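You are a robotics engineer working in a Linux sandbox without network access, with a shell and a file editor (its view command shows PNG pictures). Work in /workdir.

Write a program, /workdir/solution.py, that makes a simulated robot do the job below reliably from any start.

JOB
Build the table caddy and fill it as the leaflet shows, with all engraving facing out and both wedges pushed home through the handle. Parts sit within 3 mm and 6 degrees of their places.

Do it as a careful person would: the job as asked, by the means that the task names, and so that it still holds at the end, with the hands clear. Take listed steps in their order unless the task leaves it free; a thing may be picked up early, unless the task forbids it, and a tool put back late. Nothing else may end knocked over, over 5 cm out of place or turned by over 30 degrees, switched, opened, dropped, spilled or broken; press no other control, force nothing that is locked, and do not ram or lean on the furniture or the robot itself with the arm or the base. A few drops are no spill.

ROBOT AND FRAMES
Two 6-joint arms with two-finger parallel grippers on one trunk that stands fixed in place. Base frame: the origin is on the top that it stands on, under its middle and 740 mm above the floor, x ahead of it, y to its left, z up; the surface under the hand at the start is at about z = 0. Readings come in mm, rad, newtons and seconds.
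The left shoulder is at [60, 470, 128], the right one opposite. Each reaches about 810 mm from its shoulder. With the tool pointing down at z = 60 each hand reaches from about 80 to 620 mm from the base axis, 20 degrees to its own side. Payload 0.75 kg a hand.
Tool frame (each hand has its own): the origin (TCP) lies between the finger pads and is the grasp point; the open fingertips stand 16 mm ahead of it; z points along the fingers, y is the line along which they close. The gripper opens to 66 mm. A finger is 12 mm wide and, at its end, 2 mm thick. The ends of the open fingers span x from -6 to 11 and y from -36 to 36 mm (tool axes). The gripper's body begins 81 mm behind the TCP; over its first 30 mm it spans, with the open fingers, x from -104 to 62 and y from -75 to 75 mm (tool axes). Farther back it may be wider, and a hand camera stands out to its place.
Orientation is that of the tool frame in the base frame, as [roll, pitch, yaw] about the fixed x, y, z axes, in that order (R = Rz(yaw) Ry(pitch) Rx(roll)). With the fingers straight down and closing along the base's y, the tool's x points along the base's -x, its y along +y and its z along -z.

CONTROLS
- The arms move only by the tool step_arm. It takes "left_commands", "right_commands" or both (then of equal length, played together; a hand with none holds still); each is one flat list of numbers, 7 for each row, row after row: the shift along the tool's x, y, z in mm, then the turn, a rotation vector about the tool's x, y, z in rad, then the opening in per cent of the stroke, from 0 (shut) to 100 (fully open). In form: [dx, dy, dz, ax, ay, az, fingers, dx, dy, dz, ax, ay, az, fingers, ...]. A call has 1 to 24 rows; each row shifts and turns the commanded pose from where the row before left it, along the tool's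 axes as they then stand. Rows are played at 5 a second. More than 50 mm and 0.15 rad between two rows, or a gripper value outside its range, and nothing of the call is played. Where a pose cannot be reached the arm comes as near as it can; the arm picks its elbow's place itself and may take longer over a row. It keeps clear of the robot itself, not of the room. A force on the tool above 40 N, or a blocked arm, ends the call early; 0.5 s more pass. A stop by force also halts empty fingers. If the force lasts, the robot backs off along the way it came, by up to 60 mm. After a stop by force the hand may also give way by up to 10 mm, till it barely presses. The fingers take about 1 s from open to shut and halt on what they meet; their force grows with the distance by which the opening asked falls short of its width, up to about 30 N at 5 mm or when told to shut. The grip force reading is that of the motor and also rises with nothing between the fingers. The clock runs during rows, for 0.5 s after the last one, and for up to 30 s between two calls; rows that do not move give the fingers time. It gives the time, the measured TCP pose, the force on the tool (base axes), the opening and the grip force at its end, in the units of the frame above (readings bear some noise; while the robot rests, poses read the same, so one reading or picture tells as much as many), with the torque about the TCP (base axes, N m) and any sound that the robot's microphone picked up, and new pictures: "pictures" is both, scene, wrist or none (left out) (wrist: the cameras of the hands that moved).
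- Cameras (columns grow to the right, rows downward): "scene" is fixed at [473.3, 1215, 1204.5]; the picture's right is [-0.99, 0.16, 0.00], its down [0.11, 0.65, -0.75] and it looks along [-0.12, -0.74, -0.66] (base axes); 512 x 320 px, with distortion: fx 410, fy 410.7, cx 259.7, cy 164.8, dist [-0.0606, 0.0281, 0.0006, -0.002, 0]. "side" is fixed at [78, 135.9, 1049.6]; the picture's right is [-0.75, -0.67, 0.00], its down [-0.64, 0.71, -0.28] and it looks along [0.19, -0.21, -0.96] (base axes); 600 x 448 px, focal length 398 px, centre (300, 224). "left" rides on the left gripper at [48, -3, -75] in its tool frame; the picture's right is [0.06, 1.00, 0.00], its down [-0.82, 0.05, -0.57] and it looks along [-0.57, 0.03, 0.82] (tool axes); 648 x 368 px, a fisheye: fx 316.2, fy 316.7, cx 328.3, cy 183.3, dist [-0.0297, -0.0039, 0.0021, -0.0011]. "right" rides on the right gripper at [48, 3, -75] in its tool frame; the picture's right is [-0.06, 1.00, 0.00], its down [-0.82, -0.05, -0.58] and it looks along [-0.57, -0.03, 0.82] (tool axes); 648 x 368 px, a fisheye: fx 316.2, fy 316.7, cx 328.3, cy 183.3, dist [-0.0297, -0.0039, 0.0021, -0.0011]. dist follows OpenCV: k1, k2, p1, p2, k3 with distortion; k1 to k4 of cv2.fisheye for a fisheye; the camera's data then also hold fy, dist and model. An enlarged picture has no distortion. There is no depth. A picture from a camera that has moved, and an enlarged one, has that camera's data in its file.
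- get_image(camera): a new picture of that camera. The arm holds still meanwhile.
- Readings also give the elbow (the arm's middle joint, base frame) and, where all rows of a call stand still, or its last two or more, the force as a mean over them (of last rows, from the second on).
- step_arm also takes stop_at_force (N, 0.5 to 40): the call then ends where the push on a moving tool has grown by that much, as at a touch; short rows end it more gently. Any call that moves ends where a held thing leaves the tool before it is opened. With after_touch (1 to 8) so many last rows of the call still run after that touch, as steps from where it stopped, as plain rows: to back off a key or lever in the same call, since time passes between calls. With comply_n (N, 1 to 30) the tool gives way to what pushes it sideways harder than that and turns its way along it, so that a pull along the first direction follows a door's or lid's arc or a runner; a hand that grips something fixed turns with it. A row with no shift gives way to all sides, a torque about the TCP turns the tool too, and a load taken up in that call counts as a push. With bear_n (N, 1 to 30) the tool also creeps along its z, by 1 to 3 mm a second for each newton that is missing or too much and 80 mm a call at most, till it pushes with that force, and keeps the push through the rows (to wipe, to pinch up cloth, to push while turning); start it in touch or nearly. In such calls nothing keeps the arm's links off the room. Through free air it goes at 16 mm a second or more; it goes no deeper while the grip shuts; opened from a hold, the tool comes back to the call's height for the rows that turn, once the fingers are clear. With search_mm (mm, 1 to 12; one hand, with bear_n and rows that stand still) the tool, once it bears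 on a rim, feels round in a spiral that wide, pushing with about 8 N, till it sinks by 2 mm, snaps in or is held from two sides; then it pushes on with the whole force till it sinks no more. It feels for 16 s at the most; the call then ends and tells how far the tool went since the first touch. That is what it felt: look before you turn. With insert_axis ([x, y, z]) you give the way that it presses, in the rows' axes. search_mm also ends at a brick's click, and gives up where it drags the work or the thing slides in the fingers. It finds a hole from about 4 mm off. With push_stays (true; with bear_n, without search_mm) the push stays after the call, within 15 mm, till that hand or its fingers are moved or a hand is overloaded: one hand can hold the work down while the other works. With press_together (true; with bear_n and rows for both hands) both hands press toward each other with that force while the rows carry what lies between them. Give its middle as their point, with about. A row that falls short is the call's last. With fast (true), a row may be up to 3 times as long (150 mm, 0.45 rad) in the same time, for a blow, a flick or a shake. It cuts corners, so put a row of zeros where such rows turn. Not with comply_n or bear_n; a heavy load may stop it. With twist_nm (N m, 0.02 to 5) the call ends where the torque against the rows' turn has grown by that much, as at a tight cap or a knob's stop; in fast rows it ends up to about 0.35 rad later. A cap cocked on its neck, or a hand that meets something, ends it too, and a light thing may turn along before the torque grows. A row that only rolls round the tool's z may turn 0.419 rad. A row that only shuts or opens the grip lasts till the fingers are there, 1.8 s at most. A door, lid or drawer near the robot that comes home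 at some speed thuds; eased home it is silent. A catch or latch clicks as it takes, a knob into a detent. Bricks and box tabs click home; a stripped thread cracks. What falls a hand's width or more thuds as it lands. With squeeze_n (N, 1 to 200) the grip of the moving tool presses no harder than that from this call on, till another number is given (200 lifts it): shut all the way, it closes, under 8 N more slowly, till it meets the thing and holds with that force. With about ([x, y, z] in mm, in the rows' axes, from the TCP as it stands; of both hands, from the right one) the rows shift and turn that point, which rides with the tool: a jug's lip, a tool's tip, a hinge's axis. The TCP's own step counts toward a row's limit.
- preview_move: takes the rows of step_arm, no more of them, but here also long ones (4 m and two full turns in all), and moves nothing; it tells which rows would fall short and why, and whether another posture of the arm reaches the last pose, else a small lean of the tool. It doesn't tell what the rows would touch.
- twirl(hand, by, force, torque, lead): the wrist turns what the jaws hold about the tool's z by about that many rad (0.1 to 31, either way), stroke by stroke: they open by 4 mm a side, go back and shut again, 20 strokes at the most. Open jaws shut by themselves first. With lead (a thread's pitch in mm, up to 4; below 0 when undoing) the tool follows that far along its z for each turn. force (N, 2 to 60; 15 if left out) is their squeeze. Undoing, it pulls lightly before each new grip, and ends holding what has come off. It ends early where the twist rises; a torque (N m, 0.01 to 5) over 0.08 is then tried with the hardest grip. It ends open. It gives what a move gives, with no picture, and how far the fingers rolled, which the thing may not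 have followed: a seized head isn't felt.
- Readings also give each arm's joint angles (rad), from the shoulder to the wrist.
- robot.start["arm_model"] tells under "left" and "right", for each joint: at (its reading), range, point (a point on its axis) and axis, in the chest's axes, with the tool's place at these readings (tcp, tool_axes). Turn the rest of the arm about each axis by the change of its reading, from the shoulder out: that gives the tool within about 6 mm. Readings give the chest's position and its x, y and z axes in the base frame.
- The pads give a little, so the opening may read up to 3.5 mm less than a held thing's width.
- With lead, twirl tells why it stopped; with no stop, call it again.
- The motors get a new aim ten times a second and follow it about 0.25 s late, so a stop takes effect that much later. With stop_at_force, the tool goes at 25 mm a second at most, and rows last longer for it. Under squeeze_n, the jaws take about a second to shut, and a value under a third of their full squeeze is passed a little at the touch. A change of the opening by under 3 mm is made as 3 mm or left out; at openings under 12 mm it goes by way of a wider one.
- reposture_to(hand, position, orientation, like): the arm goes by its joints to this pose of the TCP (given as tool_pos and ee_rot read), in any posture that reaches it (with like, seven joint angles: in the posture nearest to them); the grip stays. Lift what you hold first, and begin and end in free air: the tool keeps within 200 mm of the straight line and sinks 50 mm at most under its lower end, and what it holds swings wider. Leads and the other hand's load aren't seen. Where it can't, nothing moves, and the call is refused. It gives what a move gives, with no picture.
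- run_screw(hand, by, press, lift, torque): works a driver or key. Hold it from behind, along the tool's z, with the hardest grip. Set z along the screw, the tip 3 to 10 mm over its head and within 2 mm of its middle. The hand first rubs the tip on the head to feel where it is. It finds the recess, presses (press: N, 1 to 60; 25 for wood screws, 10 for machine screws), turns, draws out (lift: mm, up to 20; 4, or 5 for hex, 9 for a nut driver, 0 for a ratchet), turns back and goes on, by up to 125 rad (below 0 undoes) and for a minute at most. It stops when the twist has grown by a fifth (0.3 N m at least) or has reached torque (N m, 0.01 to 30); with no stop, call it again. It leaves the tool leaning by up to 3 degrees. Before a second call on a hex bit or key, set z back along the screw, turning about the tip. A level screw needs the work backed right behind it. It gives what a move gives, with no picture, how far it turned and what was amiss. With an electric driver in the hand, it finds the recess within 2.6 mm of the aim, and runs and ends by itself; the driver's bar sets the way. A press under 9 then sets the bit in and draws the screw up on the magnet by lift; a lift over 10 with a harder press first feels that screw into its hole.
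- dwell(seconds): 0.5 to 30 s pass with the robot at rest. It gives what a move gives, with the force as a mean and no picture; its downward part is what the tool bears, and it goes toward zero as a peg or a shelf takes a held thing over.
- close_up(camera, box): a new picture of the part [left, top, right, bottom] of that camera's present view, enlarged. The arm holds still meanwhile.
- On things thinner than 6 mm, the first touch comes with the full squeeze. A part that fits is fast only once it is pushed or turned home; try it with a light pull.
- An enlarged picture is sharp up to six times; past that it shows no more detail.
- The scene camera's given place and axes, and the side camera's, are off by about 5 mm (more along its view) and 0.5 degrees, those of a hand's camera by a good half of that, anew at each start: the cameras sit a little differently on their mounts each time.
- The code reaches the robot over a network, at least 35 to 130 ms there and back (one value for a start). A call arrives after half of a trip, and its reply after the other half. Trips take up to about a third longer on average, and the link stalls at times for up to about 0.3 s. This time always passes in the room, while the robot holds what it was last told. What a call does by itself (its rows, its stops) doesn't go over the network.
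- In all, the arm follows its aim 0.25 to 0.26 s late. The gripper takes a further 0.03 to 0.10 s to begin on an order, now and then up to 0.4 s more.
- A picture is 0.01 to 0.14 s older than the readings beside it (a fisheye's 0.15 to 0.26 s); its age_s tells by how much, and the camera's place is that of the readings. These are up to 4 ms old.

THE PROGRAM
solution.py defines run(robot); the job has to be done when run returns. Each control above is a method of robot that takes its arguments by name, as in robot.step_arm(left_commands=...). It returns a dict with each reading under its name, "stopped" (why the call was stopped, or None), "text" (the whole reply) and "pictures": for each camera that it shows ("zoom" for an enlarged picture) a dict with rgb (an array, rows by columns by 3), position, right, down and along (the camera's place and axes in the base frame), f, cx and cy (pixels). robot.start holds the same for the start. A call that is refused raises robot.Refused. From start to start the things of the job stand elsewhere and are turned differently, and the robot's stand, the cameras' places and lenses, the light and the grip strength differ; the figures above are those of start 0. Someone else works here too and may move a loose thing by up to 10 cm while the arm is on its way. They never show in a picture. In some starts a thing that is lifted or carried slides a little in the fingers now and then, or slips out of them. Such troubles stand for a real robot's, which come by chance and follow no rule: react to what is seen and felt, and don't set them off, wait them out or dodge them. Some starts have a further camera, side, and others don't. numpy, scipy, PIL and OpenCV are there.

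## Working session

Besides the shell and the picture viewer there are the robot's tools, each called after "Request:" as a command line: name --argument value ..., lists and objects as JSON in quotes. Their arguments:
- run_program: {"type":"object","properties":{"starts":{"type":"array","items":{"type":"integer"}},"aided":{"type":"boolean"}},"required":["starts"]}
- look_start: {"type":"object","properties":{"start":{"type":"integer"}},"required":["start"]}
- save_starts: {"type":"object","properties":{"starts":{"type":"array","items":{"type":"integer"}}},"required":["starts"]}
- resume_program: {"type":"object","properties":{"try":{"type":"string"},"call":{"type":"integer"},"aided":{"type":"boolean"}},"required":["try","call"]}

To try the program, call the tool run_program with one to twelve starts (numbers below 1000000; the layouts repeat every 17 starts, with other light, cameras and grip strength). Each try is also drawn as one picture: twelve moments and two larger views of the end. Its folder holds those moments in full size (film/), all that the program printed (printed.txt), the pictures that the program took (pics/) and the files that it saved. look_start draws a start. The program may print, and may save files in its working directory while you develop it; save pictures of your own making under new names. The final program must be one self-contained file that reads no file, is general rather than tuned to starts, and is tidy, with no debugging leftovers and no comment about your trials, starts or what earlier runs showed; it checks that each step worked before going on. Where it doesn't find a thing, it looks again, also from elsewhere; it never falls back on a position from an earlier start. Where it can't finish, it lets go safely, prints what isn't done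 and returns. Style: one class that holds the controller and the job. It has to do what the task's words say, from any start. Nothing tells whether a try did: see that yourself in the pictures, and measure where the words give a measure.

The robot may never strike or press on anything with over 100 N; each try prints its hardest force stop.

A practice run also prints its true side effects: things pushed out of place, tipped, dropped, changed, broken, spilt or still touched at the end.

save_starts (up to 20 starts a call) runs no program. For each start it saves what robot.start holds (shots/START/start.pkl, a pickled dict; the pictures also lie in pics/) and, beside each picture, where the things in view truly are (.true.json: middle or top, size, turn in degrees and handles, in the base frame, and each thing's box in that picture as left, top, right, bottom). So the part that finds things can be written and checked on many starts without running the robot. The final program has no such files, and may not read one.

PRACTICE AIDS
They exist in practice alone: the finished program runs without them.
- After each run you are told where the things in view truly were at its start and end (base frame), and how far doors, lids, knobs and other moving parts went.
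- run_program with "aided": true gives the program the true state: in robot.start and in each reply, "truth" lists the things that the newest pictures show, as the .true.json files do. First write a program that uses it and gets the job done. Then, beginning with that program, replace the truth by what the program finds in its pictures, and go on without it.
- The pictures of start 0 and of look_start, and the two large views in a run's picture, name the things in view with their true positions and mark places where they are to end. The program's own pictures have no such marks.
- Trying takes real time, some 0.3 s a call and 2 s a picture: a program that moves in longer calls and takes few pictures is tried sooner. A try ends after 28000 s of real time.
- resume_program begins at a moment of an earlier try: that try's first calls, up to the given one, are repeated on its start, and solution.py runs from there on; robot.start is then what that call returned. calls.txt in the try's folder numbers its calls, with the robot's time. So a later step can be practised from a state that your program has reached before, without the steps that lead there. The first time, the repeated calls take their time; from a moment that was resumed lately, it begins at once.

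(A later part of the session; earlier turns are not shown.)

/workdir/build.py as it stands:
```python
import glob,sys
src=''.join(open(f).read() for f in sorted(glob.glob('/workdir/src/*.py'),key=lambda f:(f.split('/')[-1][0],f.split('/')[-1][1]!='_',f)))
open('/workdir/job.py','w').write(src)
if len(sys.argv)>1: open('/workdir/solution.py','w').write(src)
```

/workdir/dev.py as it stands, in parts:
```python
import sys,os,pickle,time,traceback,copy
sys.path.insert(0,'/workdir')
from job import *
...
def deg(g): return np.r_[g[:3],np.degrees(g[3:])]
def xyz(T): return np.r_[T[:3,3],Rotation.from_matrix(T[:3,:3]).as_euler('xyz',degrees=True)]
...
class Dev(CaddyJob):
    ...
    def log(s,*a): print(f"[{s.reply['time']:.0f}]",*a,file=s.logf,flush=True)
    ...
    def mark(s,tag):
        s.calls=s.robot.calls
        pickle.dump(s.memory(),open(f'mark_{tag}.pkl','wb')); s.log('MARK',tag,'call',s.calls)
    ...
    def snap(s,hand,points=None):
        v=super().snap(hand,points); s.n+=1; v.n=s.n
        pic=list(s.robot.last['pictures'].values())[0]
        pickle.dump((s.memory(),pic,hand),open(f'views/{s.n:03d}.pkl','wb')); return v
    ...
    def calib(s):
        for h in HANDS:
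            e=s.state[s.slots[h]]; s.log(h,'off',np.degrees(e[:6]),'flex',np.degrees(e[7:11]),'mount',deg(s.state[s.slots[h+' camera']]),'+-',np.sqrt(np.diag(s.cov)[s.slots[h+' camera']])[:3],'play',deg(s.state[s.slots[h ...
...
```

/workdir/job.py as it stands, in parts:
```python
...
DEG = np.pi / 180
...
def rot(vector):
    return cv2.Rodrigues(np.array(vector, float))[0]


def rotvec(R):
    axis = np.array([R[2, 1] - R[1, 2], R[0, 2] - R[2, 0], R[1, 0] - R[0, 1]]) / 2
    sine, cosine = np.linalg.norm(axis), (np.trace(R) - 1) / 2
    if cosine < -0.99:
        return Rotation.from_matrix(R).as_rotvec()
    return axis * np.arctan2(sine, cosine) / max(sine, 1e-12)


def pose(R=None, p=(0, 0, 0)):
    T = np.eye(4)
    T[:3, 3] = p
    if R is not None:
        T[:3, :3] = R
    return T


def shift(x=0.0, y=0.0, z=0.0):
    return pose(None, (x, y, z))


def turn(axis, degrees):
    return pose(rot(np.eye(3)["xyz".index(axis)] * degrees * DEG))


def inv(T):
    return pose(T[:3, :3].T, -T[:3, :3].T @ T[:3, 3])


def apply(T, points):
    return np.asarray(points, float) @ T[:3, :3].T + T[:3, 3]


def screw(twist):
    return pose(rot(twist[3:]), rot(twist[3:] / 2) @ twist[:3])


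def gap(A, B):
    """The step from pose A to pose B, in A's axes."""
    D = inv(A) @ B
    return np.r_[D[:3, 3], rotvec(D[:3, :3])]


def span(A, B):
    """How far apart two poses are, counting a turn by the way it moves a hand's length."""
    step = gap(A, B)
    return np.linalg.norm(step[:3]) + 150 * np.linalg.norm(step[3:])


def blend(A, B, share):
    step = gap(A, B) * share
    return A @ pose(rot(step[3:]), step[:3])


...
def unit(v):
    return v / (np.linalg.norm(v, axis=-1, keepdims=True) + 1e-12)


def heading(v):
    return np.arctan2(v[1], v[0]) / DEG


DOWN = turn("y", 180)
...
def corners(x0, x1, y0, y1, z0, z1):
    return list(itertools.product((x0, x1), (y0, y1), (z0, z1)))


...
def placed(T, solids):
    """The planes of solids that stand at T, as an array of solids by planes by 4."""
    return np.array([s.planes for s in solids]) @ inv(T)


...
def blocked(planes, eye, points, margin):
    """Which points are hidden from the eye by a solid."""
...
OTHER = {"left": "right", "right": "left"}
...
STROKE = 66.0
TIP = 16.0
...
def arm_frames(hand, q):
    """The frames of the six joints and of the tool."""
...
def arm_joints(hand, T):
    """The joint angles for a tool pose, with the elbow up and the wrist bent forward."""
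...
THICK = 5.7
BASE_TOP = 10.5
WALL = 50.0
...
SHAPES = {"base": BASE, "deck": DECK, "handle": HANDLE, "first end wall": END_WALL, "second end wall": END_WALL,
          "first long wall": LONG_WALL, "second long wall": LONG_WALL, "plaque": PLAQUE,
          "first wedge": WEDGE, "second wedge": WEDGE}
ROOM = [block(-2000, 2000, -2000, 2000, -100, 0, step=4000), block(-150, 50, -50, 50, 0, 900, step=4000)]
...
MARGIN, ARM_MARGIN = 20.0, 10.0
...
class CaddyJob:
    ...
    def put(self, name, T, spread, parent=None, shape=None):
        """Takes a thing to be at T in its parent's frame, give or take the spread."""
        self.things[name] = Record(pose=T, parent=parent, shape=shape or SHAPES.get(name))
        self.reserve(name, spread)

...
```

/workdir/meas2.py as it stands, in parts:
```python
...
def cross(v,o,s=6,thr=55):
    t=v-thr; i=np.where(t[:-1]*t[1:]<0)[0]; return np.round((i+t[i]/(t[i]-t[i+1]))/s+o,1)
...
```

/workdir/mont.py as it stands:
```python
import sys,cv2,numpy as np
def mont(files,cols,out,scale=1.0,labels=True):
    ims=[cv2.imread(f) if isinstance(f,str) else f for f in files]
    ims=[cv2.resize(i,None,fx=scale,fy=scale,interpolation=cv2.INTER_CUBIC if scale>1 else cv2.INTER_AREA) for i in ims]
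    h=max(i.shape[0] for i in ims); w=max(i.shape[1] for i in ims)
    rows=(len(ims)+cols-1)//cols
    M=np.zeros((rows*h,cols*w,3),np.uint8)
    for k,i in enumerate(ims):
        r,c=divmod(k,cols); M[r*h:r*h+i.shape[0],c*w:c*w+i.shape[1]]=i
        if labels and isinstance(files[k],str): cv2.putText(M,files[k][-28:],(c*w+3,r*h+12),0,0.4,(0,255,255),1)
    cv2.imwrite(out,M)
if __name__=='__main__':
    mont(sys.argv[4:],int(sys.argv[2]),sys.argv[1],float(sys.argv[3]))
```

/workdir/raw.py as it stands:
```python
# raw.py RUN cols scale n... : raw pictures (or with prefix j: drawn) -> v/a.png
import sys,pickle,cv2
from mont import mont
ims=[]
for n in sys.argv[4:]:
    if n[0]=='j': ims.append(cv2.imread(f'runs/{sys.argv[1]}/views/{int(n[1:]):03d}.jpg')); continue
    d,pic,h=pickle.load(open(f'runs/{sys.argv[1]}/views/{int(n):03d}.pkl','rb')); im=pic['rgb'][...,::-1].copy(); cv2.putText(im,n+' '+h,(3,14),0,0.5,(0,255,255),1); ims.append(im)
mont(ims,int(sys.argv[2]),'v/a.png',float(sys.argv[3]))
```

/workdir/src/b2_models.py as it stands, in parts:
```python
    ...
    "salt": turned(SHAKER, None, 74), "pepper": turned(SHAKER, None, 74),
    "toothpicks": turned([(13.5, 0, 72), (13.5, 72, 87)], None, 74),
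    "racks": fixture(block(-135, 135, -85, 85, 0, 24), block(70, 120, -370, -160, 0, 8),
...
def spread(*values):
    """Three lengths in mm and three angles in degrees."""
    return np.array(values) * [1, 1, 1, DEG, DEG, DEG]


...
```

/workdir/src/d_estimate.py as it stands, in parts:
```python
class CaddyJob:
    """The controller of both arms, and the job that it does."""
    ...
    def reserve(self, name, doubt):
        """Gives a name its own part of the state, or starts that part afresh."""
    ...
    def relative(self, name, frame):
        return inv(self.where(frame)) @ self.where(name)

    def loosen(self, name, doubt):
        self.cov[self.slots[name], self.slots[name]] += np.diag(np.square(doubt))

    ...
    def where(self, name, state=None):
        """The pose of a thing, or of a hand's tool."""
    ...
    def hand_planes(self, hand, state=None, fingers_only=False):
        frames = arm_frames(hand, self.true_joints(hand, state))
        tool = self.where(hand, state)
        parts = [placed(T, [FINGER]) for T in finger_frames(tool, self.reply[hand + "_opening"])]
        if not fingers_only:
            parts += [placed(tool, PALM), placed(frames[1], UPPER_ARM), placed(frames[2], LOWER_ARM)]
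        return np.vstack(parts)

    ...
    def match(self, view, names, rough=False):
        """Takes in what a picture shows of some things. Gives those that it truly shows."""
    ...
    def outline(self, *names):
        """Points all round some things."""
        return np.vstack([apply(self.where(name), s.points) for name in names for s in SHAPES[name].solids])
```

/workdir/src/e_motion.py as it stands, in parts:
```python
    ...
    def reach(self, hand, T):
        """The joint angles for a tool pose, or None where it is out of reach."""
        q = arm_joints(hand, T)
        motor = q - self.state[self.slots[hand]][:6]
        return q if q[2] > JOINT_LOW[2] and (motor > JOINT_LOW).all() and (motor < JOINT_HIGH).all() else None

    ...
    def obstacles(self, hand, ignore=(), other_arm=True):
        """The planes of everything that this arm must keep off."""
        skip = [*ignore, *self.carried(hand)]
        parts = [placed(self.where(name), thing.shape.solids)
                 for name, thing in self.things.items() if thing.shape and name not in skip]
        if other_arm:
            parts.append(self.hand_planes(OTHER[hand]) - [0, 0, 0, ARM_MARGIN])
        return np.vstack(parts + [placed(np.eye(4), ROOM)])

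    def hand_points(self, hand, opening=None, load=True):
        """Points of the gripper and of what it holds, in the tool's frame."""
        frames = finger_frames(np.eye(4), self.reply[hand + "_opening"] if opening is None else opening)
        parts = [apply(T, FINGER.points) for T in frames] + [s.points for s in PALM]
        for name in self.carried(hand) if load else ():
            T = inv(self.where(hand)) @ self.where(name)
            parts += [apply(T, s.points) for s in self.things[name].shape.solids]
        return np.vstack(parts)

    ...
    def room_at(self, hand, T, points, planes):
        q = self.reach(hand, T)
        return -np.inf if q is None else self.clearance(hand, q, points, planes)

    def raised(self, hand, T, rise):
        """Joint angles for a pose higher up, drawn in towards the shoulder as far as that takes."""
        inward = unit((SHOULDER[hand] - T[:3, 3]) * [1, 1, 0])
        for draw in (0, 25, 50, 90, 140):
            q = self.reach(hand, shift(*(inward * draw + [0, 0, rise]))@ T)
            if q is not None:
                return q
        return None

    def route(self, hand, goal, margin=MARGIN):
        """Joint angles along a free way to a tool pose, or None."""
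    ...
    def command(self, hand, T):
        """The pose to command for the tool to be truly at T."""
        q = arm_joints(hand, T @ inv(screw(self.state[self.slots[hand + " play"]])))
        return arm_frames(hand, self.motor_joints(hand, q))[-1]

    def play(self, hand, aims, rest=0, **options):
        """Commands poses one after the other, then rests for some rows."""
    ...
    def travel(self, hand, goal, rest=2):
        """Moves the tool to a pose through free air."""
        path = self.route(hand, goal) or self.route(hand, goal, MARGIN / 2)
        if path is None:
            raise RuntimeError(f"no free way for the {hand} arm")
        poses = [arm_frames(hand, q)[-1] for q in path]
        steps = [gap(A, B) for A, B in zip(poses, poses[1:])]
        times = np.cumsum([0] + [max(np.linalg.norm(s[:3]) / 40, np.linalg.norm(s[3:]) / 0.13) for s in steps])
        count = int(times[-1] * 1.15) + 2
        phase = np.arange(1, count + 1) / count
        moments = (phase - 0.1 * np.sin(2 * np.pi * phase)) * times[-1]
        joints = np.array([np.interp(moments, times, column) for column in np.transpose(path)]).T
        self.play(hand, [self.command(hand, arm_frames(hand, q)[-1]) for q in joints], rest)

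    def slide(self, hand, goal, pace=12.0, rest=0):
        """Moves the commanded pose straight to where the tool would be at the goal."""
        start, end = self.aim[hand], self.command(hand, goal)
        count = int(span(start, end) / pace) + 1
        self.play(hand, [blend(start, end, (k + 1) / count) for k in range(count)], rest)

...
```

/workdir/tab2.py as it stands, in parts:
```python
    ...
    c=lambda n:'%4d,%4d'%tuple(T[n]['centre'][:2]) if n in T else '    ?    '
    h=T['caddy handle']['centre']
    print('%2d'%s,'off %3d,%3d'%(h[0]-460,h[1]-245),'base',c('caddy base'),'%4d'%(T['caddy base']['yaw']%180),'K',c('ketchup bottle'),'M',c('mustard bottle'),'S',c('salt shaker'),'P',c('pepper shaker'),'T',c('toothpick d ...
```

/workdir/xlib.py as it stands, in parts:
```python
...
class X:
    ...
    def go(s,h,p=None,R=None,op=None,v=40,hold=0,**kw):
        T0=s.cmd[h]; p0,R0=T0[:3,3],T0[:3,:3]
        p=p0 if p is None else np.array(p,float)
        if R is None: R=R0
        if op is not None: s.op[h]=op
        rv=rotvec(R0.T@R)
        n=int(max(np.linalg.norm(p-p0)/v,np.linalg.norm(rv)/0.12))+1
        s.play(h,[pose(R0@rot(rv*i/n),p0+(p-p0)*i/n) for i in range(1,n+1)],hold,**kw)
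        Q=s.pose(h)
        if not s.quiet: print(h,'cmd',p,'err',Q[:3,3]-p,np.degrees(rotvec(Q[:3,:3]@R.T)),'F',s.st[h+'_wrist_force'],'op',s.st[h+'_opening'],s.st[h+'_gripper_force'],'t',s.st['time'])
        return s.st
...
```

```bash
cd /workdir; python3 - <<'E'
p='/workdir/src/e_motion.py'
s=open(p).read()
s=s.replace('''        return np.vstack(parts + [placed(np.eye(4), ROOM)])''','''        return np.vstack(parts + STANDS + [placed(np.eye(4), ROOM)])''')
s=s.replace('''[0, 0, rise]))@ T''','''[0, 0, rise])) @ T''')
a=s.index("    def slide(")
s=s[:a]+'''    def trimmed(self, hand, T):
        """The joint angles to command so that the tool, held back by friction, comes to rest at T."""
        return arm_joints(hand, self.command(hand, T)) + self.trim[hand]

    def slide(self, hand, goal, pace=10.0, rest=0, **options):
        """Moves the tool straight to a pose."""
        start, end = self.aim[hand], arm_frames(hand, self.trimmed(hand, goal))[-1]
        count = int(span(start, end) / pace) + 1
        self.play(hand, [blend(start, end, (k + 1) / count) for k in range(count)], rest, **options)

    def run_in(self, hand, goal, back, beyond=0.0):
        """Backs off and comes in again. Every joint comes from afar, so its friction acts the same each time."""
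        start = arm_joints(hand, shift(*back) @ goal) - arm_joints(hand, goal)
        start = np.where(start < -0.1 * RUN_UP, -1, 1) * np.maximum(np.abs(start), RUN_UP)
        q = self.trimmed(hand, goal)
        aims = [arm_frames(hand, q + start * share)[-1] for share in (0.6, 1, 1, 0.66, 0.33, 0)]
        depths = np.linspace(0, beyond, int(beyond / 7) + 2)[1:] if beyond else ()
        aims += [arm_frames(hand, self.trimmed(hand, shift(*-unit(back) * d) @ goal))[-1] for d in depths]
        self.play(hand, aims, 2)

    def miss(self, hand, goal, points, back):
        """How far points of the tool's frame lie from where they should, across the way in."""
        errors = apply(self.where(hand), points) - apply(goal, points)
        along = errors @ unit(back)
        return max(np.linalg.norm(errors - np.outer(along, unit(back)), axis=1).max(), np.abs(along).max() / 3)

    def settle(self, hand, goal, back, points, tolerance, runs=4):
        """Runs in to a pose again and again, each time aiming off by what the run before missed."""
        for run in range(runs):
            self.run_in(hand, goal, back)
            error = arm_joints(hand, goal) - arm_joints(hand, self.where(hand))
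            self.trim[hand] = np.clip(self.trim[hand] + error * (0.7 if run else 1), -3 * DEG, 3 * DEG)
            if self.miss(hand, goal, points, back) < tolerance:
                break

    def grip(self, hand, opening, rows=5, **options):
        self.opening[hand] = opening
        self.play(hand, [], rows, **options)

    # ------------------------------------------------------------ looking

    def viewpoint(self, hand, target, bearing, tilt, distance, roll):
        """The tool pose from which the hand's camera has a point ahead of the fingers."""
        sight = pose(None, target) @ turn("z", bearing) @ turn("y", -tilt) @ turn("z", roll) @ DOWN
        return sight @ shift(z=-distance) @ turn("y", 16) @ shift(*-self.mount[hand][:3, 3])

    def watch(self, hand, points, bearing, tilt, distance, roll=0.0, ignore=()):
        """Brings a hand's camera to where it has a clear view of some points, near the view asked for."""
        target, wish = (points.min(0) + points.max(0)) / 2, np.array([bearing, tilt, distance, roll])
        cloud, planes, screens = self.hand_points(hand), self.obstacles(hand), self.obstacles(hand, ignore, False)
        screens = np.vstack([screens, self.hand_planes(OTHER[hand])])
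        sparse, choices = points[::len(points) // 40 + 1], []
        for k in range(160):
            change = self.random.normal(size=4) * k / 80
            T = self.viewpoint(hand, target, *(wish + change * [25, 12, 40, 35]))
            if self.room_at(hand, T, cloud, planes) > MARGIN:
                hidden = blocked(screens, apply(T, self.mount[hand][:3, 3]), sparse, -1.0).mean()
                choices.append((np.linalg.norm(change) + 6 * hidden, k, T))
            if choices and min(choices)[0] < k / 60:
                break
        for _, _, T in sorted(choices)[:3]:
            if self.route(hand, T):
                self.travel(hand, T, 3)
                return True
        return False

    def look(self, hand, names, points=None, rough=False):
        return self.match(self.snap(hand, points), names, rough)

'''
s=s.replace('''        poses = [arm_frames(hand, q)[-1] for q in path]
''','''        self.trim[hand] = np.zeros(6)
        poses = [arm_frames(hand, q)[-1] for q in path]
''')
open(p,'w').write(s)
E
cat > src/f_handling.py <<'E'
    # ------------------------------------------------------------ handling

    def choose_grasp(self, hand, name, grasps, goals, opening, lift):
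        """Of (cost, grasp) pairs and end poses, those with the most room at both ends."""
        cloud, planes = self.hand_points(hand, opening, False), self.obstacles(hand, [name], False)
        here, best = self.where(name), (-np.inf, None, None)

        def room(T):
            raised = (shift(z=lift) @ T, T @ shift(z=-40))
            if any(self.reach(hand, pose_above) is None for pose_above in raised):
                return -np.inf
            return min(self.room_at(hand, T, cloud, planes), 12)

        for cost, grasp in sorted(grasps, key=lambda pair: pair[0]):
            first = room(here @ grasp) if 12 - cost > best[0] else -np.inf
            for goal in goals if first - cost > best[0] else ():
                least = min(first, room(goal @ grasp))
                roll = abs(arm_joints(hand, goal @ grasp)[5] - arm_joints(hand, here @ grasp)[5])
                if least > 0 and least - cost - 0.3 * roll > best[0]:
                    best = (least - cost - 0.3 * roll, grasp, goal)
        if best[1] is None:
            raise RuntimeError(f"no room to handle the {name}")
        return best[1:]

    def close_on(self, hand, name, grasp, opening, clear, tolerance=1.2):
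        """Comes to a thing along the fingers, looking on the way, and shuts them on it."""
        self.travel(hand, self.where(name) @ grasp @ shift(z=-clear - 25), 3)
        self.look(hand, self.near(name), self.outline(name))
        self.grip(hand, opening)
        goal = self.where(name) @ grasp
        back = -goal[:3, 2] * 16
        self.settle(hand, goal @ shift(z=-clear), back, [(0, 0, TIP)], tolerance)
        self.slide(hand, goal, 8, 1)
        self.grip(hand, 0)

    def near(self, name):
        """The parts whose edges help to place this one."""
        middle = self.where(name)[:3, 3]
        return [other for other, thing in self.things.items()
                if thing.shape and thing.shape.flat and np.linalg.norm(self.where(other)[:3, 3] - middle) < 200]

    def attach_plate(self, hand, name):
        """Takes a plate to lie squarely between the fingers."""
        T = self.relative(name, hand)
        normal = np.array([0, np.sign(T[1, 2]), 0])
        R = rot(np.cross(T[:3, 2], normal)) @ T[:3, :3]
        self.put(name, pose(R, T[:3, 3] * [1, 0, 1]), spread(2, 2, 0.4, 0.7, 0.7, 2.5), hand)

    def tool_for(self, hand, name, T):
        """The tool pose that puts a held thing at T."""
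        return T @ inv(self.relative(name, hand))

E
cat > src/z_run.py <<'E'

def run(robot):
    CaddyJob(robot).do_job()
E
python3 build.py
cat > aid.py <<'E'
from dev import *
class Aid(Dev):
    NAMES={'ketchup bottle':'ketchup','mustard bottle':'mustard','salt shaker':'salt','pepper shaker':'pepper','toothpick dispenser':'toothpicks'}
    def aided_survey(s):
        T={t['name']:t for t in s.robot.start['truth']}
        b=T['caddy base']; d=T['caddy deck']; h=T['caddy handle']['centre']
        R=shift(h[0]-110,h[1],0)
        s.put('racks',R,spread(1,1,.2,.05,.05,.2)); s.put('walls',R,spread(0,0,0,0,0,0))
        for n,P in IN_RACK.items(): s.put(n,P,spread(1.5,.3,.6,1.5,.3,.2),'racks')
        s.put('base',shift(*b['centre'][:2],BASE_TOP-THICK/2)@turn('z',b['yaw']),spread(1,1,.3,.1,.1,.5))
        s.put('deck',shift(*d['centre'][:2],23)@turn('z',-90),spread(1,1,.5,.1,.1,.5))
        l=T['caddy leaflet']; s.put('leaflet',shift(*l['centre'][:2])@turn('z',l['yaw']+90),spread(0,0,0,0,0,0))
        for k,n in s.NAMES.items():
            if k in T: s.put(n,shift(*T[k]['centre'][:2]),spread(1.5,1.5,.2,.1,.1,0))
            else: s.log('not in truth',n)
    def truth(s,*names):
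        for t in s.robot.last.get('truth',[]):
            if any(n in t['name'] for n in names): s.log('   truth',t['name'],t['centre'],t['yaw'],t['tilt'])
E
cat > solution.py <<'E'
import sys
sys.path.insert(0,'/workdir')
from aid import *
PARK={'left':shift(250,330,300)@turn('z',-30)@DOWN,'right':shift(260,-330,300)@turn('z',30)@DOWN}
def run(robot):
    j=Aid(robot); j.aided_survey()
    try: body(j)
    except Exception: j.log(traceback.format_exc())
def body(j):
    for h,sg in (('right',-1),('left',1)):
        j.travel(OTHER[h],PARK[OTHER[h]])
        for a in ((-70,15,300,0),(-70,25,280,70),(-70,25,280,-70),(-90,48,300,0)):
            P=j.outline('base')
            if j.watch(h,P,a[0]*sg,*a[1:],ignore=['base']): j.look(h,['base'],P,True)
        if h=='right':
            P=j.outline('deck')
            if j.watch(h,P,35,25,280,ignore=['deck']): j.look(h,['deck'],P,True)
    j.calib(); j.mark('calib')
    names=list(IN_RACK)
    P=j.outline(*names[:5])
    for a in ((-10,45,330),(-70,35,330)):
        if j.watch('left',P,*a,ignore=names+['racks']): j.look('left',names,P,True)
    for n in names: j.log(n,deg(j.state[j.slots[n]]))
    j.log('racks',deg(j.state[j.slots['racks']])); j.calib()
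    h='left'
    B=j.where('base')
    if abs(gap(B,SITE)[5])>np.pi/2: j.things['base'].pose=j.things['base'].pose@screw(j.state[j.slots['base']])@turn('z',180); j.reserve('base',spread(.5,.5,.3,.1,.1,.2))
    grasps=[(0,shift(u,v*64,THICK/2-5+TIP)@turn('z',r)@DOWN) for u in(-55,55) for v in(-1,1) for r in(0,180)]
    g,goal=j.choose_grasp(h,'base',grasps,[SITE],14,30); j.log('grasp',xyz(g))
    j.close_on(h,'base',g,14,9,0.8)
    j.log('opening',j.reply[h+'_opening'],j.reply[h+'_gripper_force'],deg(gap(j.where('base')@g,j.where(h))))
    rel=j.relative(h,'base')
    j.trim[h]*=0
    j.slide(h,SITE@rel,12,2)
    j.log('opening',j.reply[h+'_opening'],deg(gap(SITE@rel,j.where(h))))
    T=j.where(h)@inv(rel)
    j.put('base',shift(*T[:2,3],SITE[2,3])@turn('z',heading(T[:3,0])),spread(4,4,.3,.1,.1,3))
    j.grip(h,14); j.slide(h,shift(z=40)@j.where(h)); j.grip(h,STROKE,1)
    P=j.outline('base')
    if j.watch(h,P,-70,20,280,ignore=['base']): j.look(h,['base'],P,True)
    j.log('base',xyz(j.where('base'))); j.truth('base')
    j.mark('based')
E
```

```text
(no output)
```

Request:
run_program --starts '[14,0]' --aided true

```text
start 14: the program ran to its end; ended at 95 s after 41 calls; force stops 0; side effects: none; picture: runs/015_start14/film.png
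truly, at the start (base frame, mm): caddy base middle [205.0, -32.0, 5.0], turned -122.0 degrees; caddy end wall middle [240.0, 245.0, 40.0], turned -90.0 degrees; engraved caddy wall middle [350.0, 245.0, 37.0], turned -90.0 degrees; caddy end wall middle [295.0, 245.0, 40.0], turned -90.0 degrees; engraved caddy wall middle [405.0, 245.0, 37.0], turned -90.0 degrees; caddy handle middle [460.0, 245.0, 75.0], turned -90.0 degrees; ketchup bottle middle [599.0, -408.0, 73.0], turned -123.0 degrees; mustard bottle middle [427.0, -210.0, 73.0], turned 170.0 degrees; salt shaker middle [516.0, -280.0, 44.0], turned -1.0 degrees; pepper shaker middle [292.0, -569.0, 44.0], turned 107.0 degrees; toothpick dispenser middle [267.0, -444.0, 44.0], turned -74.0 degrees; caddy deck middle [315.0, -290.0, 23.0], turned -90.0 degrees; caddy wedge middle [445.0, -37.0, 24.0], turned -90.0 degrees; caddy wedge middle [445.0, -102.0, 24.0], turned -90.0 degrees; menu plaque middle [445.0, 50.0, 64.0], turned -90.0 degrees; caddy leaflet middle [593.0, 41.0, 133.0], turned -95.0 degrees
truly, at the end (base frame, mm): caddy base middle [236.0, 5.0, 5.0], turned -178.0 degrees; caddy end wall middle [240.0, 245.0, 40.0], turned -90.0 degrees; engraved caddy wall middle [350.0, 245.0, 37.0], turned -90.0 degrees; caddy end wall middle [295.0, 245.0, 40.0], turned -90.0 degrees; engraved caddy wall middle [405.0, 245.0, 37.0], turned -90.0 degrees; caddy handle middle [460.0, 245.0, 75.0], turned -90.0 degrees; ketchup bottle middle [599.0, -408.0, 73.0], turned -123.0 degrees; mustard bottle middle [427.0, -210.0, 73.0], turned 170.0 degrees; salt shaker middle [516.0, -280.0, 44.0], turned -1.0 degrees; pepper shaker middle [292.0, -569.0, 44.0], turned 107.0 degrees; toothpick dispenser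 middle [267.0, -444.0, 44.0], turned -74.0 degrees; caddy deck middle [315.0, -290.0, 23.0], turned -90.0 degrees; caddy wedge middle [445.0, -37.0, 24.0], turned -90.0 degrees; caddy wedge middle [445.0, -102.0, 24.0], turned -90.0 degrees; menu plaque middle [445.0, 50.0, 64.0], turned -90.0 degrees; caddy leaflet middle [593.0, 41.0, 133.0], turned -95.0 degrees

start 0: the program ran to its end; ended at 100 s after 43 calls; force stops 0; side effects: none; picture: runs/015_start0/film.png
truly, at the start (base frame, mm): caddy base middle [244.0, -34.0, 5.0], turned 148.0 degrees; caddy end wall middle [240.0, 245.0, 40.0], turned -90.0 degrees; engraved caddy wall middle [350.0, 245.0, 37.0], turned -90.0 degrees; caddy end wall middle [295.0, 245.0, 40.0], turned -90.0 degrees; engraved caddy wall middle [405.0, 245.0, 37.0], turned -90.0 degrees; caddy handle middle [460.0, 245.0, 75.0], turned -90.0 degrees; ketchup bottle middle [156.0, -211.0, 73.0], turned -103.0 degrees; mustard bottle middle [430.0, -214.0, 73.0], turned -83.0 degrees; salt shaker middle [242.0, -450.0, 44.0], turned 36.0 degrees; pepper shaker middle [558.0, -278.0, 44.0], turned 161.0 degrees; toothpick dispenser middle [518.0, -362.0, 44.0], turned -139.0 degrees; caddy deck middle [315.0, -290.0, 23.0], turned -90.0 degrees; caddy wedge middle [445.0, -102.0, 24.0], turned -90.0 degrees; menu plaque middle [445.0, 50.0, 64.0], turned -90.0 degrees; caddy leaflet middle [600.0, 28.0, 133.0], turned -91.0 degrees
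truly, at the end (base frame, mm): caddy base middle [231.0, 0.0, 5.0], turned 180.0 degrees; caddy end wall middle [240.0, 245.0, 40.0], turned -90.0 degrees; engraved caddy wall middle [350.0, 245.0, 37.0], turned -90.0 degrees; caddy end wall middle [295.0, 245.0, 40.0], turned -90.0 degrees; engraved caddy wall middle [405.0, 245.0, 37.0], turned -90.0 degrees; caddy handle middle [460.0, 245.0, 75.0], turned -90.0 degrees; ketchup bottle middle [156.0, -211.0, 73.0], turned -103.0 degrees; mustard bottle middle [430.0, -214.0, 73.0], turned -83.0 degrees; salt shaker middle [242.0, -450.0, 44.0], turned 36.0 degrees; pepper shaker middle [558.0, -278.0, 44.0], turned 161.0 degrees; toothpick dispenser middle [518.0, -362.0, 44.0], turned -139.0 degrees; caddy deck middle [315.0, -290.0, 23.0], turned -90.0 degrees; caddy wedge middle [445.0, -37.0, 24.0], turned -90.0 degrees; caddy wedge middle [445.0, -102.0, 24.0], turned -90.0 degrees; menu plaque middle [445.0, 50.0, 64.0], turned -90.0 degrees; caddy leaflet middle [600.0, 28.0, 133.0], turned -91.0 degrees
```

```bash
cd /workdir; cat runs/015_start14/log.txt | cut -c1-330; grep -v fit runs/015_start0/log.txt | tail -8; python3 raw.py 015_start14 4 0.6 j1 j2 j4 j5 j9 j10 j11 j12 j13
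```

```text
[7] fit 1 right rough {'base': (0.95, 425)} 0.25s
[11] fit 2 right rough {'base': (0.96, 485)} 0.20s
[18] fit 3 right rough {'base': (0.97, 469)} 0.18s
[24] fit 4 right rough {'base': (0.89, 619)} 0.20s
[30] fit 5 right rough {'deck': (0.93, 669)} 0.21s
[36] fit 6 left rough {'base': (0.95, 488)} 0.18s
[41] fit 7 left rough {'base': (0.94, 495)} 0.17s
[48] fit 8 left rough {'base': (0.95, 444)} 0.17s
[52] fit 9 left rough {'base': (0.88, 605)} 0.17s
[52] left off [ 0.97 -0.4  -0.21 -1.42  1.83 -2.05] flex [0.22 0.61 1.64 5.64] mount [ 0.58  2.19 -0.34 -0.02  0.01 -0.05] +- [0.53 0.53 0.98] play [ 0.12  0.13  0.17  0.1  -0.08 -0.05]
[52] right off [ 1.06  0.78 -1.51 -2.76  1.36  2.63] flex [-0.55  0.59  3.72  6.28] mount [-0.53  0.58  2.01 -0.09 -0.12 -0.03] +- [0.5  0.54 0.77] play [-0.04  0.01  0.14  0.02  0.02  0.  ]
[52] MARK calib call 22
[57] fit 10 left rough {'handle': (0.81, 281), 'second end wall': (0.77, 70), 'first long wall': (1.0, 191), 'second long wall': (1.0, 191)} 0.28s
[62] fit 11 left rough {'handle': (0.88, 301), 'first end wall': (0.98, 78), 'second end wall': (0.59, 100), 'first long wall': (0.98, 206), 'second long wall': (0.99, 209), 'first wedge': (0.94, 24), 'second wedge': (0.94, 24), 'plaque': (0.85, 146)} 0.36s
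[62] handle [-0.11 -0.02 -0.16  1.01  0.04  0.05]
[62] first end wall [-0.56 -0.    0.19  1.05  0.12  0.01]
[62] second end wall [-0.07  0.1   0.3   1.03  0.09 -0.04]
[62] first long wall [ 0.03  0.08  0.16  1.21  0.12 -0.03]
[62] second long wall [-0.11  0.1   0.03  1.17  0.12 -0.01]
[62] first wedge [ 0.1   0.    0.01  0.11  0.01 -0.  ]
[62] second wedge [-0.07 -0.02  0.1   0.48  0.    0.  ]
[62] plaque [-0.13 -0.06  0.13  0.52  0.24  0.01]
[62] racks [-2.08  0.42  0.08  0.01 -0.    0.21]
[62] left off [ 0.98 -0.34 -0.09 -1.42  1.68 -1.98] flex [-0.03  0.55  0.25  5.11] mount [ 0.82  1.99  0.39  0.   -0.03 -0.08] +- [0.49 0.48 0.56] play [-0.14  0.31  0.16  0.   -0.03 -0.  ]
[62] right off [ 1.01  0.76 -1.48 -2.78  1.37  2.62] flex [-0.49  0.58  4.11  6.11] mount [-0.51  0.67  1.83 -0.09 -0.13 -0.03] +- [0.5  0.54 0.76] play [-0.06  0.03  0.14  0.01  0.01  0.  ]
[62] grasp [-55.    64.    13.85 180.     0.   180.  ]
[67] fit 12 left  {'base': (0.98, 347)} 0.04s
[79] opening 6.0 33.2 [-0.65 -1.1   0.37  0.19  0.1  -0.13]
[84] opening 6.0 [ 6.36 -4.91  1.    0.73  0.36 -1.02]
[95] fit 13 left rough {'base': (0.95, 486)} 0.19s
[95] base [ 234.15    4.14    7.55    0.03    0.04 -177.97]
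[95]    truth caddy base [236.0, 5.0, 5.0] -178.0 0
[95] MARK based call 41
[62] left off [-0.39 -0.85  0.18 -0.58 -1.58 -1.41] flex [0.19 0.34 4.7  2.71] mount [ 0.69 -0.72  3.66 -0.21  0.01 -0.05] +- [0.49 0.45 0.56] play [ 0.75 -0.24  0.42  0.02  0.09 -0.02]
[62] right off [ 0.53 -0.46  0.03 -0.54 -0.76 -3.86] flex [0.37 0.64 3.7  5.62] mount [-0.89  0.32  4.04 -0.03  0.02 -0.07] +- [0.48 0.48 0.74] play [ 0.06  0.03 -0.06  0.01  0.03 -0.  ]
[62] grasp [-55.   -64.    13.85 180.     0.   180.  ]
[84] opening 6.5 29.9 [-1.82  0.8   0.41 -0.07  0.01  0.01]
[88] opening 6.5 [ 3.65  2.44  0.38 -0.07  0.42  0.51]
[100] base [231.49  -0.14   7.66  -0.06   0.04 179.88]
[100]    truth caddy base [231.0, 0.0, 5.0] 180.0 0
[100] MARK based call 43
```

View /workdir/v/a.png

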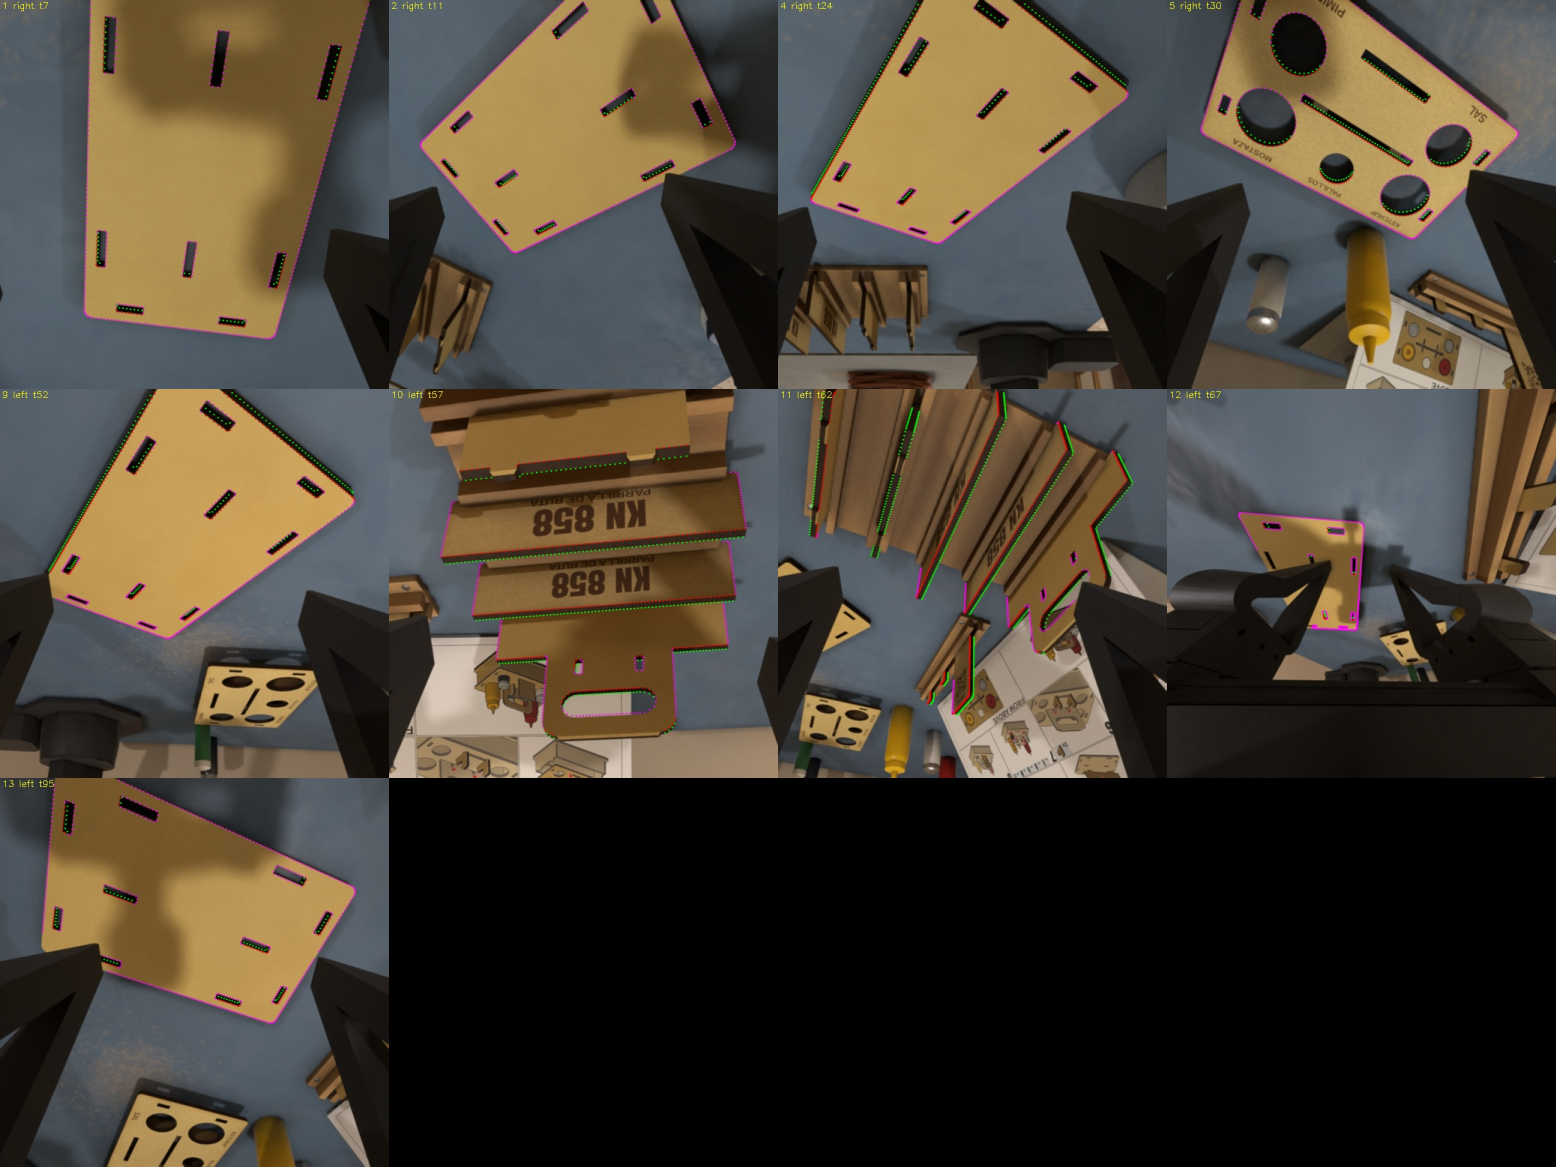

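```bash
cd /workdir; sed -i 's/@ turn("y", 16) @/@ turn("y", 20) @/' src/e_motion.py; cat >> src/f_handling.py <<'E'
    def plate_grasps(self, name, overlap):
        """Pinches of a standing plate's top edge, over its middle where there is room."""
        top = WALL if "wall" in name else SHAPES[name].high[1]
        return [(abs(tilt) / 8 + abs(x) / 5, shift(x, top - overlap) @ turn("z", tilt) @ turn("x", 90)
                 @ turn("z", roll) @ shift(z=-TIP))
                for x in (0, -10, 10) for tilt in range(-40, 41, 10) for roll in (0, 180)]

    def feet(self, hand, name):
        """The lowest corners of a held plate, in the tool's frame."""
        shape = SHAPES[name]
        lowest = shape.points[shape.points[:, 1] < shape.points[:, 1].min() + 1]
        return apply(self.relative(name, hand), [(x, shape.low[1], 0) for x in (lowest[:, 0].min(), lowest[:, 0].max())])

    def observe(self, hand, name, focus, rough=False):
        """Looks with both cameras at a held thing and the place where it is to go."""
        names = self.near("base") + [name]
        seen = self.look(OTHER[hand], dict.fromkeys(names), focus, rough)
        return name in seen and "base" in seen

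    def align(self, hand, name, place, height, focus, tolerance):
        """Brings a held thing exactly over its place on the base."""
        back = np.array([0, 0, 18.0])
        for _ in range(4):
            goal = self.tool_for(hand, name, shift(z=height) @ self.where("base") @ place)
            self.settle(hand, goal, back, self.feet(hand, name), tolerance)
            self.observe(hand, name, focus)
            goal = self.tool_for(hand, name, shift(z=height) @ self.where("base") @ place)
            if self.miss(hand, goal, self.feet(hand, name), back) < tolerance + 0.2:
                return

E
python3 build.py
cat >> aid.py <<'E'
    def run_in(s,hand,goal,back,beyond=0.0):
        super().run_in(hand,goal,back,beyond)
        T=s.where(hand); s.log('   run',hand,'err',T[:3,3]-goal[:3,3],np.degrees(rotvec(T[:3,:3]@goal[:3,:3].T)),'q',np.degrees(arm_joints(hand,T)-arm_joints(hand,goal)),'F',s.reply[hand+'_wrist_force'])
    def miss(s,*a):
        m=super().miss(*a); s.log('      miss',round(m,2)); return m
    def rel(s,name,place=None):
        s.log(name,'vs place',deg(gap(ON_BASE[name] if place is None else place,s.relative(name,'base'))),'in parent',deg(s.state[s.slots[name]]))
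E
cat > solution.py <<'E'
import sys
sys.path.insert(0,'/workdir')
from aid import *
PARK={'left':shift(250,330,300)@turn('z',-30)@DOWN,'right':shift(260,-330,300)@turn('z',30)@DOWN}
def run(robot):
    j=Aid(robot,'/workdir/runs/015_start14/mark_based.pkl')
    try: body(j)
    except Exception: j.log(traceback.format_exc())
def plate(j,name,overlap,view):
    h='left'; place=ON_BASE[name]; B=j.where('base')
    places=[place]+([] if 'long' in name or name=='plaque' else [place@turn('y',180)])
    g,goal=j.choose_grasp(h,name,j.plate_grasps(name,overlap),[B@p for p in places],24,40)
    place=inv(B)@goal; j.log(name,'grasp',xyz(g),'goal',xyz(goal))
    j.close_on(h,name,g,24,overlap+4)
    j.log('opening',j.reply[h+'_opening'],j.reply[h+'_gripper_force'],deg(gap(j.where(name)@g,j.where(h))))
    j.attach_plate(h,name); j.trim[h]*=0
    j.slide(h,shift(z=35)@j.where(h),10)
    j.travel(h,j.tool_for(h,name,shift(z=28)@goal))
    s=SHAPES[name]
    focus=apply(goal,corners(s.low[0],s.high[0],-8,45,-10,10))
    j.watch('right',focus,*view,ignore=[name,'base'])
    j.observe(h,name,focus,True); j.rel(name,place)
    j.look(h,[name,'base']); j.rel(name,place)
    j.align(h,name,place,11,focus,0.6); j.rel(name,place)
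    goal=j.tool_for(h,name,shift(z=11)@j.where('base')@place)
    j.run_in(h,goal,np.array([0,0,18.]),12)
    j.loosen('base',spread(1,1,.1,.1,.1,.5)); j.loosen(name,spread(.3,.5,.1,.3,.3,.7))
    j.rel(name,place); j.observe(h,name,focus); j.rel(name,place)
    j.grip(h,20); j.trim[h]*=0; j.slide(h,j.where(h)@shift(z=-45),10); j.grip(h,STROKE,1)
    j.put(name,place,spread(.5,2,.5,2,.3,1),'base'); j.loosen('base',spread(1,1,.1,.1,.1,.5))
    j.observe(h,name,focus,True); j.rel(name,place)
    j.mark(name.replace(' ','_'))
def body(j):
    plate(j,'handle',20,(90,50,280))
    plate(j,'second end wall',14,(130,50,240))
    plate(j,'first end wall',14,(50,50,240))
E
```

```text
(no output)
```

Request:
resume_program --try "015_start14" --call 41 --aided true

```text
start 14: the program ran to its end; ended at 205 s after 57 calls; force stops 0; side effects: none; picture: runs/016_start14/film.png
truly, at the start (base frame, mm): caddy base middle [205.0, -32.0, 5.0], turned -122.0 degrees; caddy end wall middle [240.0, 245.0, 40.0], turned -90.0 degrees; engraved caddy wall middle [350.0, 245.0, 37.0], turned -90.0 degrees; caddy end wall middle [295.0, 245.0, 40.0], turned -90.0 degrees; engraved caddy wall middle [405.0, 245.0, 37.0], turned -90.0 degrees; caddy handle middle [460.0, 245.0, 75.0], turned -90.0 degrees; ketchup bottle middle [599.0, -408.0, 73.0], turned -123.0 degrees; mustard bottle middle [427.0, -210.0, 73.0], turned 170.0 degrees; salt shaker middle [516.0, -280.0, 44.0], turned -1.0 degrees; pepper shaker middle [292.0, -569.0, 44.0], turned 107.0 degrees; toothpick dispenser middle [267.0, -444.0, 44.0], turned -74.0 degrees; caddy deck middle [315.0, -290.0, 23.0], turned -90.0 degrees; caddy wedge middle [445.0, -37.0, 24.0], turned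 -90.0 degrees; caddy wedge middle [445.0, -102.0, 24.0], turned -90.0 degrees; menu plaque middle [445.0, 50.0, 64.0], turned -90.0 degrees; caddy leaflet middle [593.0, 41.0, 133.0], turned -95.0 degrees
truly, at the end (base frame, mm): caddy base middle [236.0, 5.0, 5.0], turned -178.0 degrees; caddy end wall middle [240.0, 245.0, 40.0], turned -90.0 degrees; engraved caddy wall middle [351.0, 245.0, 37.0], turned -90.0 degrees; caddy end wall middle [140.0, 2.0, 34.0], turned -88.0 degrees; engraved caddy wall middle [405.0, 245.0, 37.0], turned -90.0 degrees; caddy handle middle [292.0, 108.0, 21.0], turned -131.0 degrees; ketchup bottle middle [599.0, -408.0, 73.0], turned -123.0 degrees; mustard bottle middle [427.0, -210.0, 73.0], turned 170.0 degrees; salt shaker middle [516.0, -280.0, 44.0], turned -1.0 degrees; pepper shaker middle [292.0, -569.0, 44.0], turned 107.0 degrees; toothpick dispenser middle [267.0, -444.0, 44.0], turned -74.0 degrees; caddy deck middle [315.0, -290.0, 23.0], turned -90.0 degrees; caddy wedge middle [445.0, -37.0, 24.0], turned -90.0 degrees; caddy wedge middle [445.0, -102.0, 24.0], turned -90.0 degrees; menu plaque middle [445.0, 50.0, 64.0], turned -90.0 degrees; caddy leaflet middle [593.0, 41.0, 133.0], turned -95.0 degrees
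```

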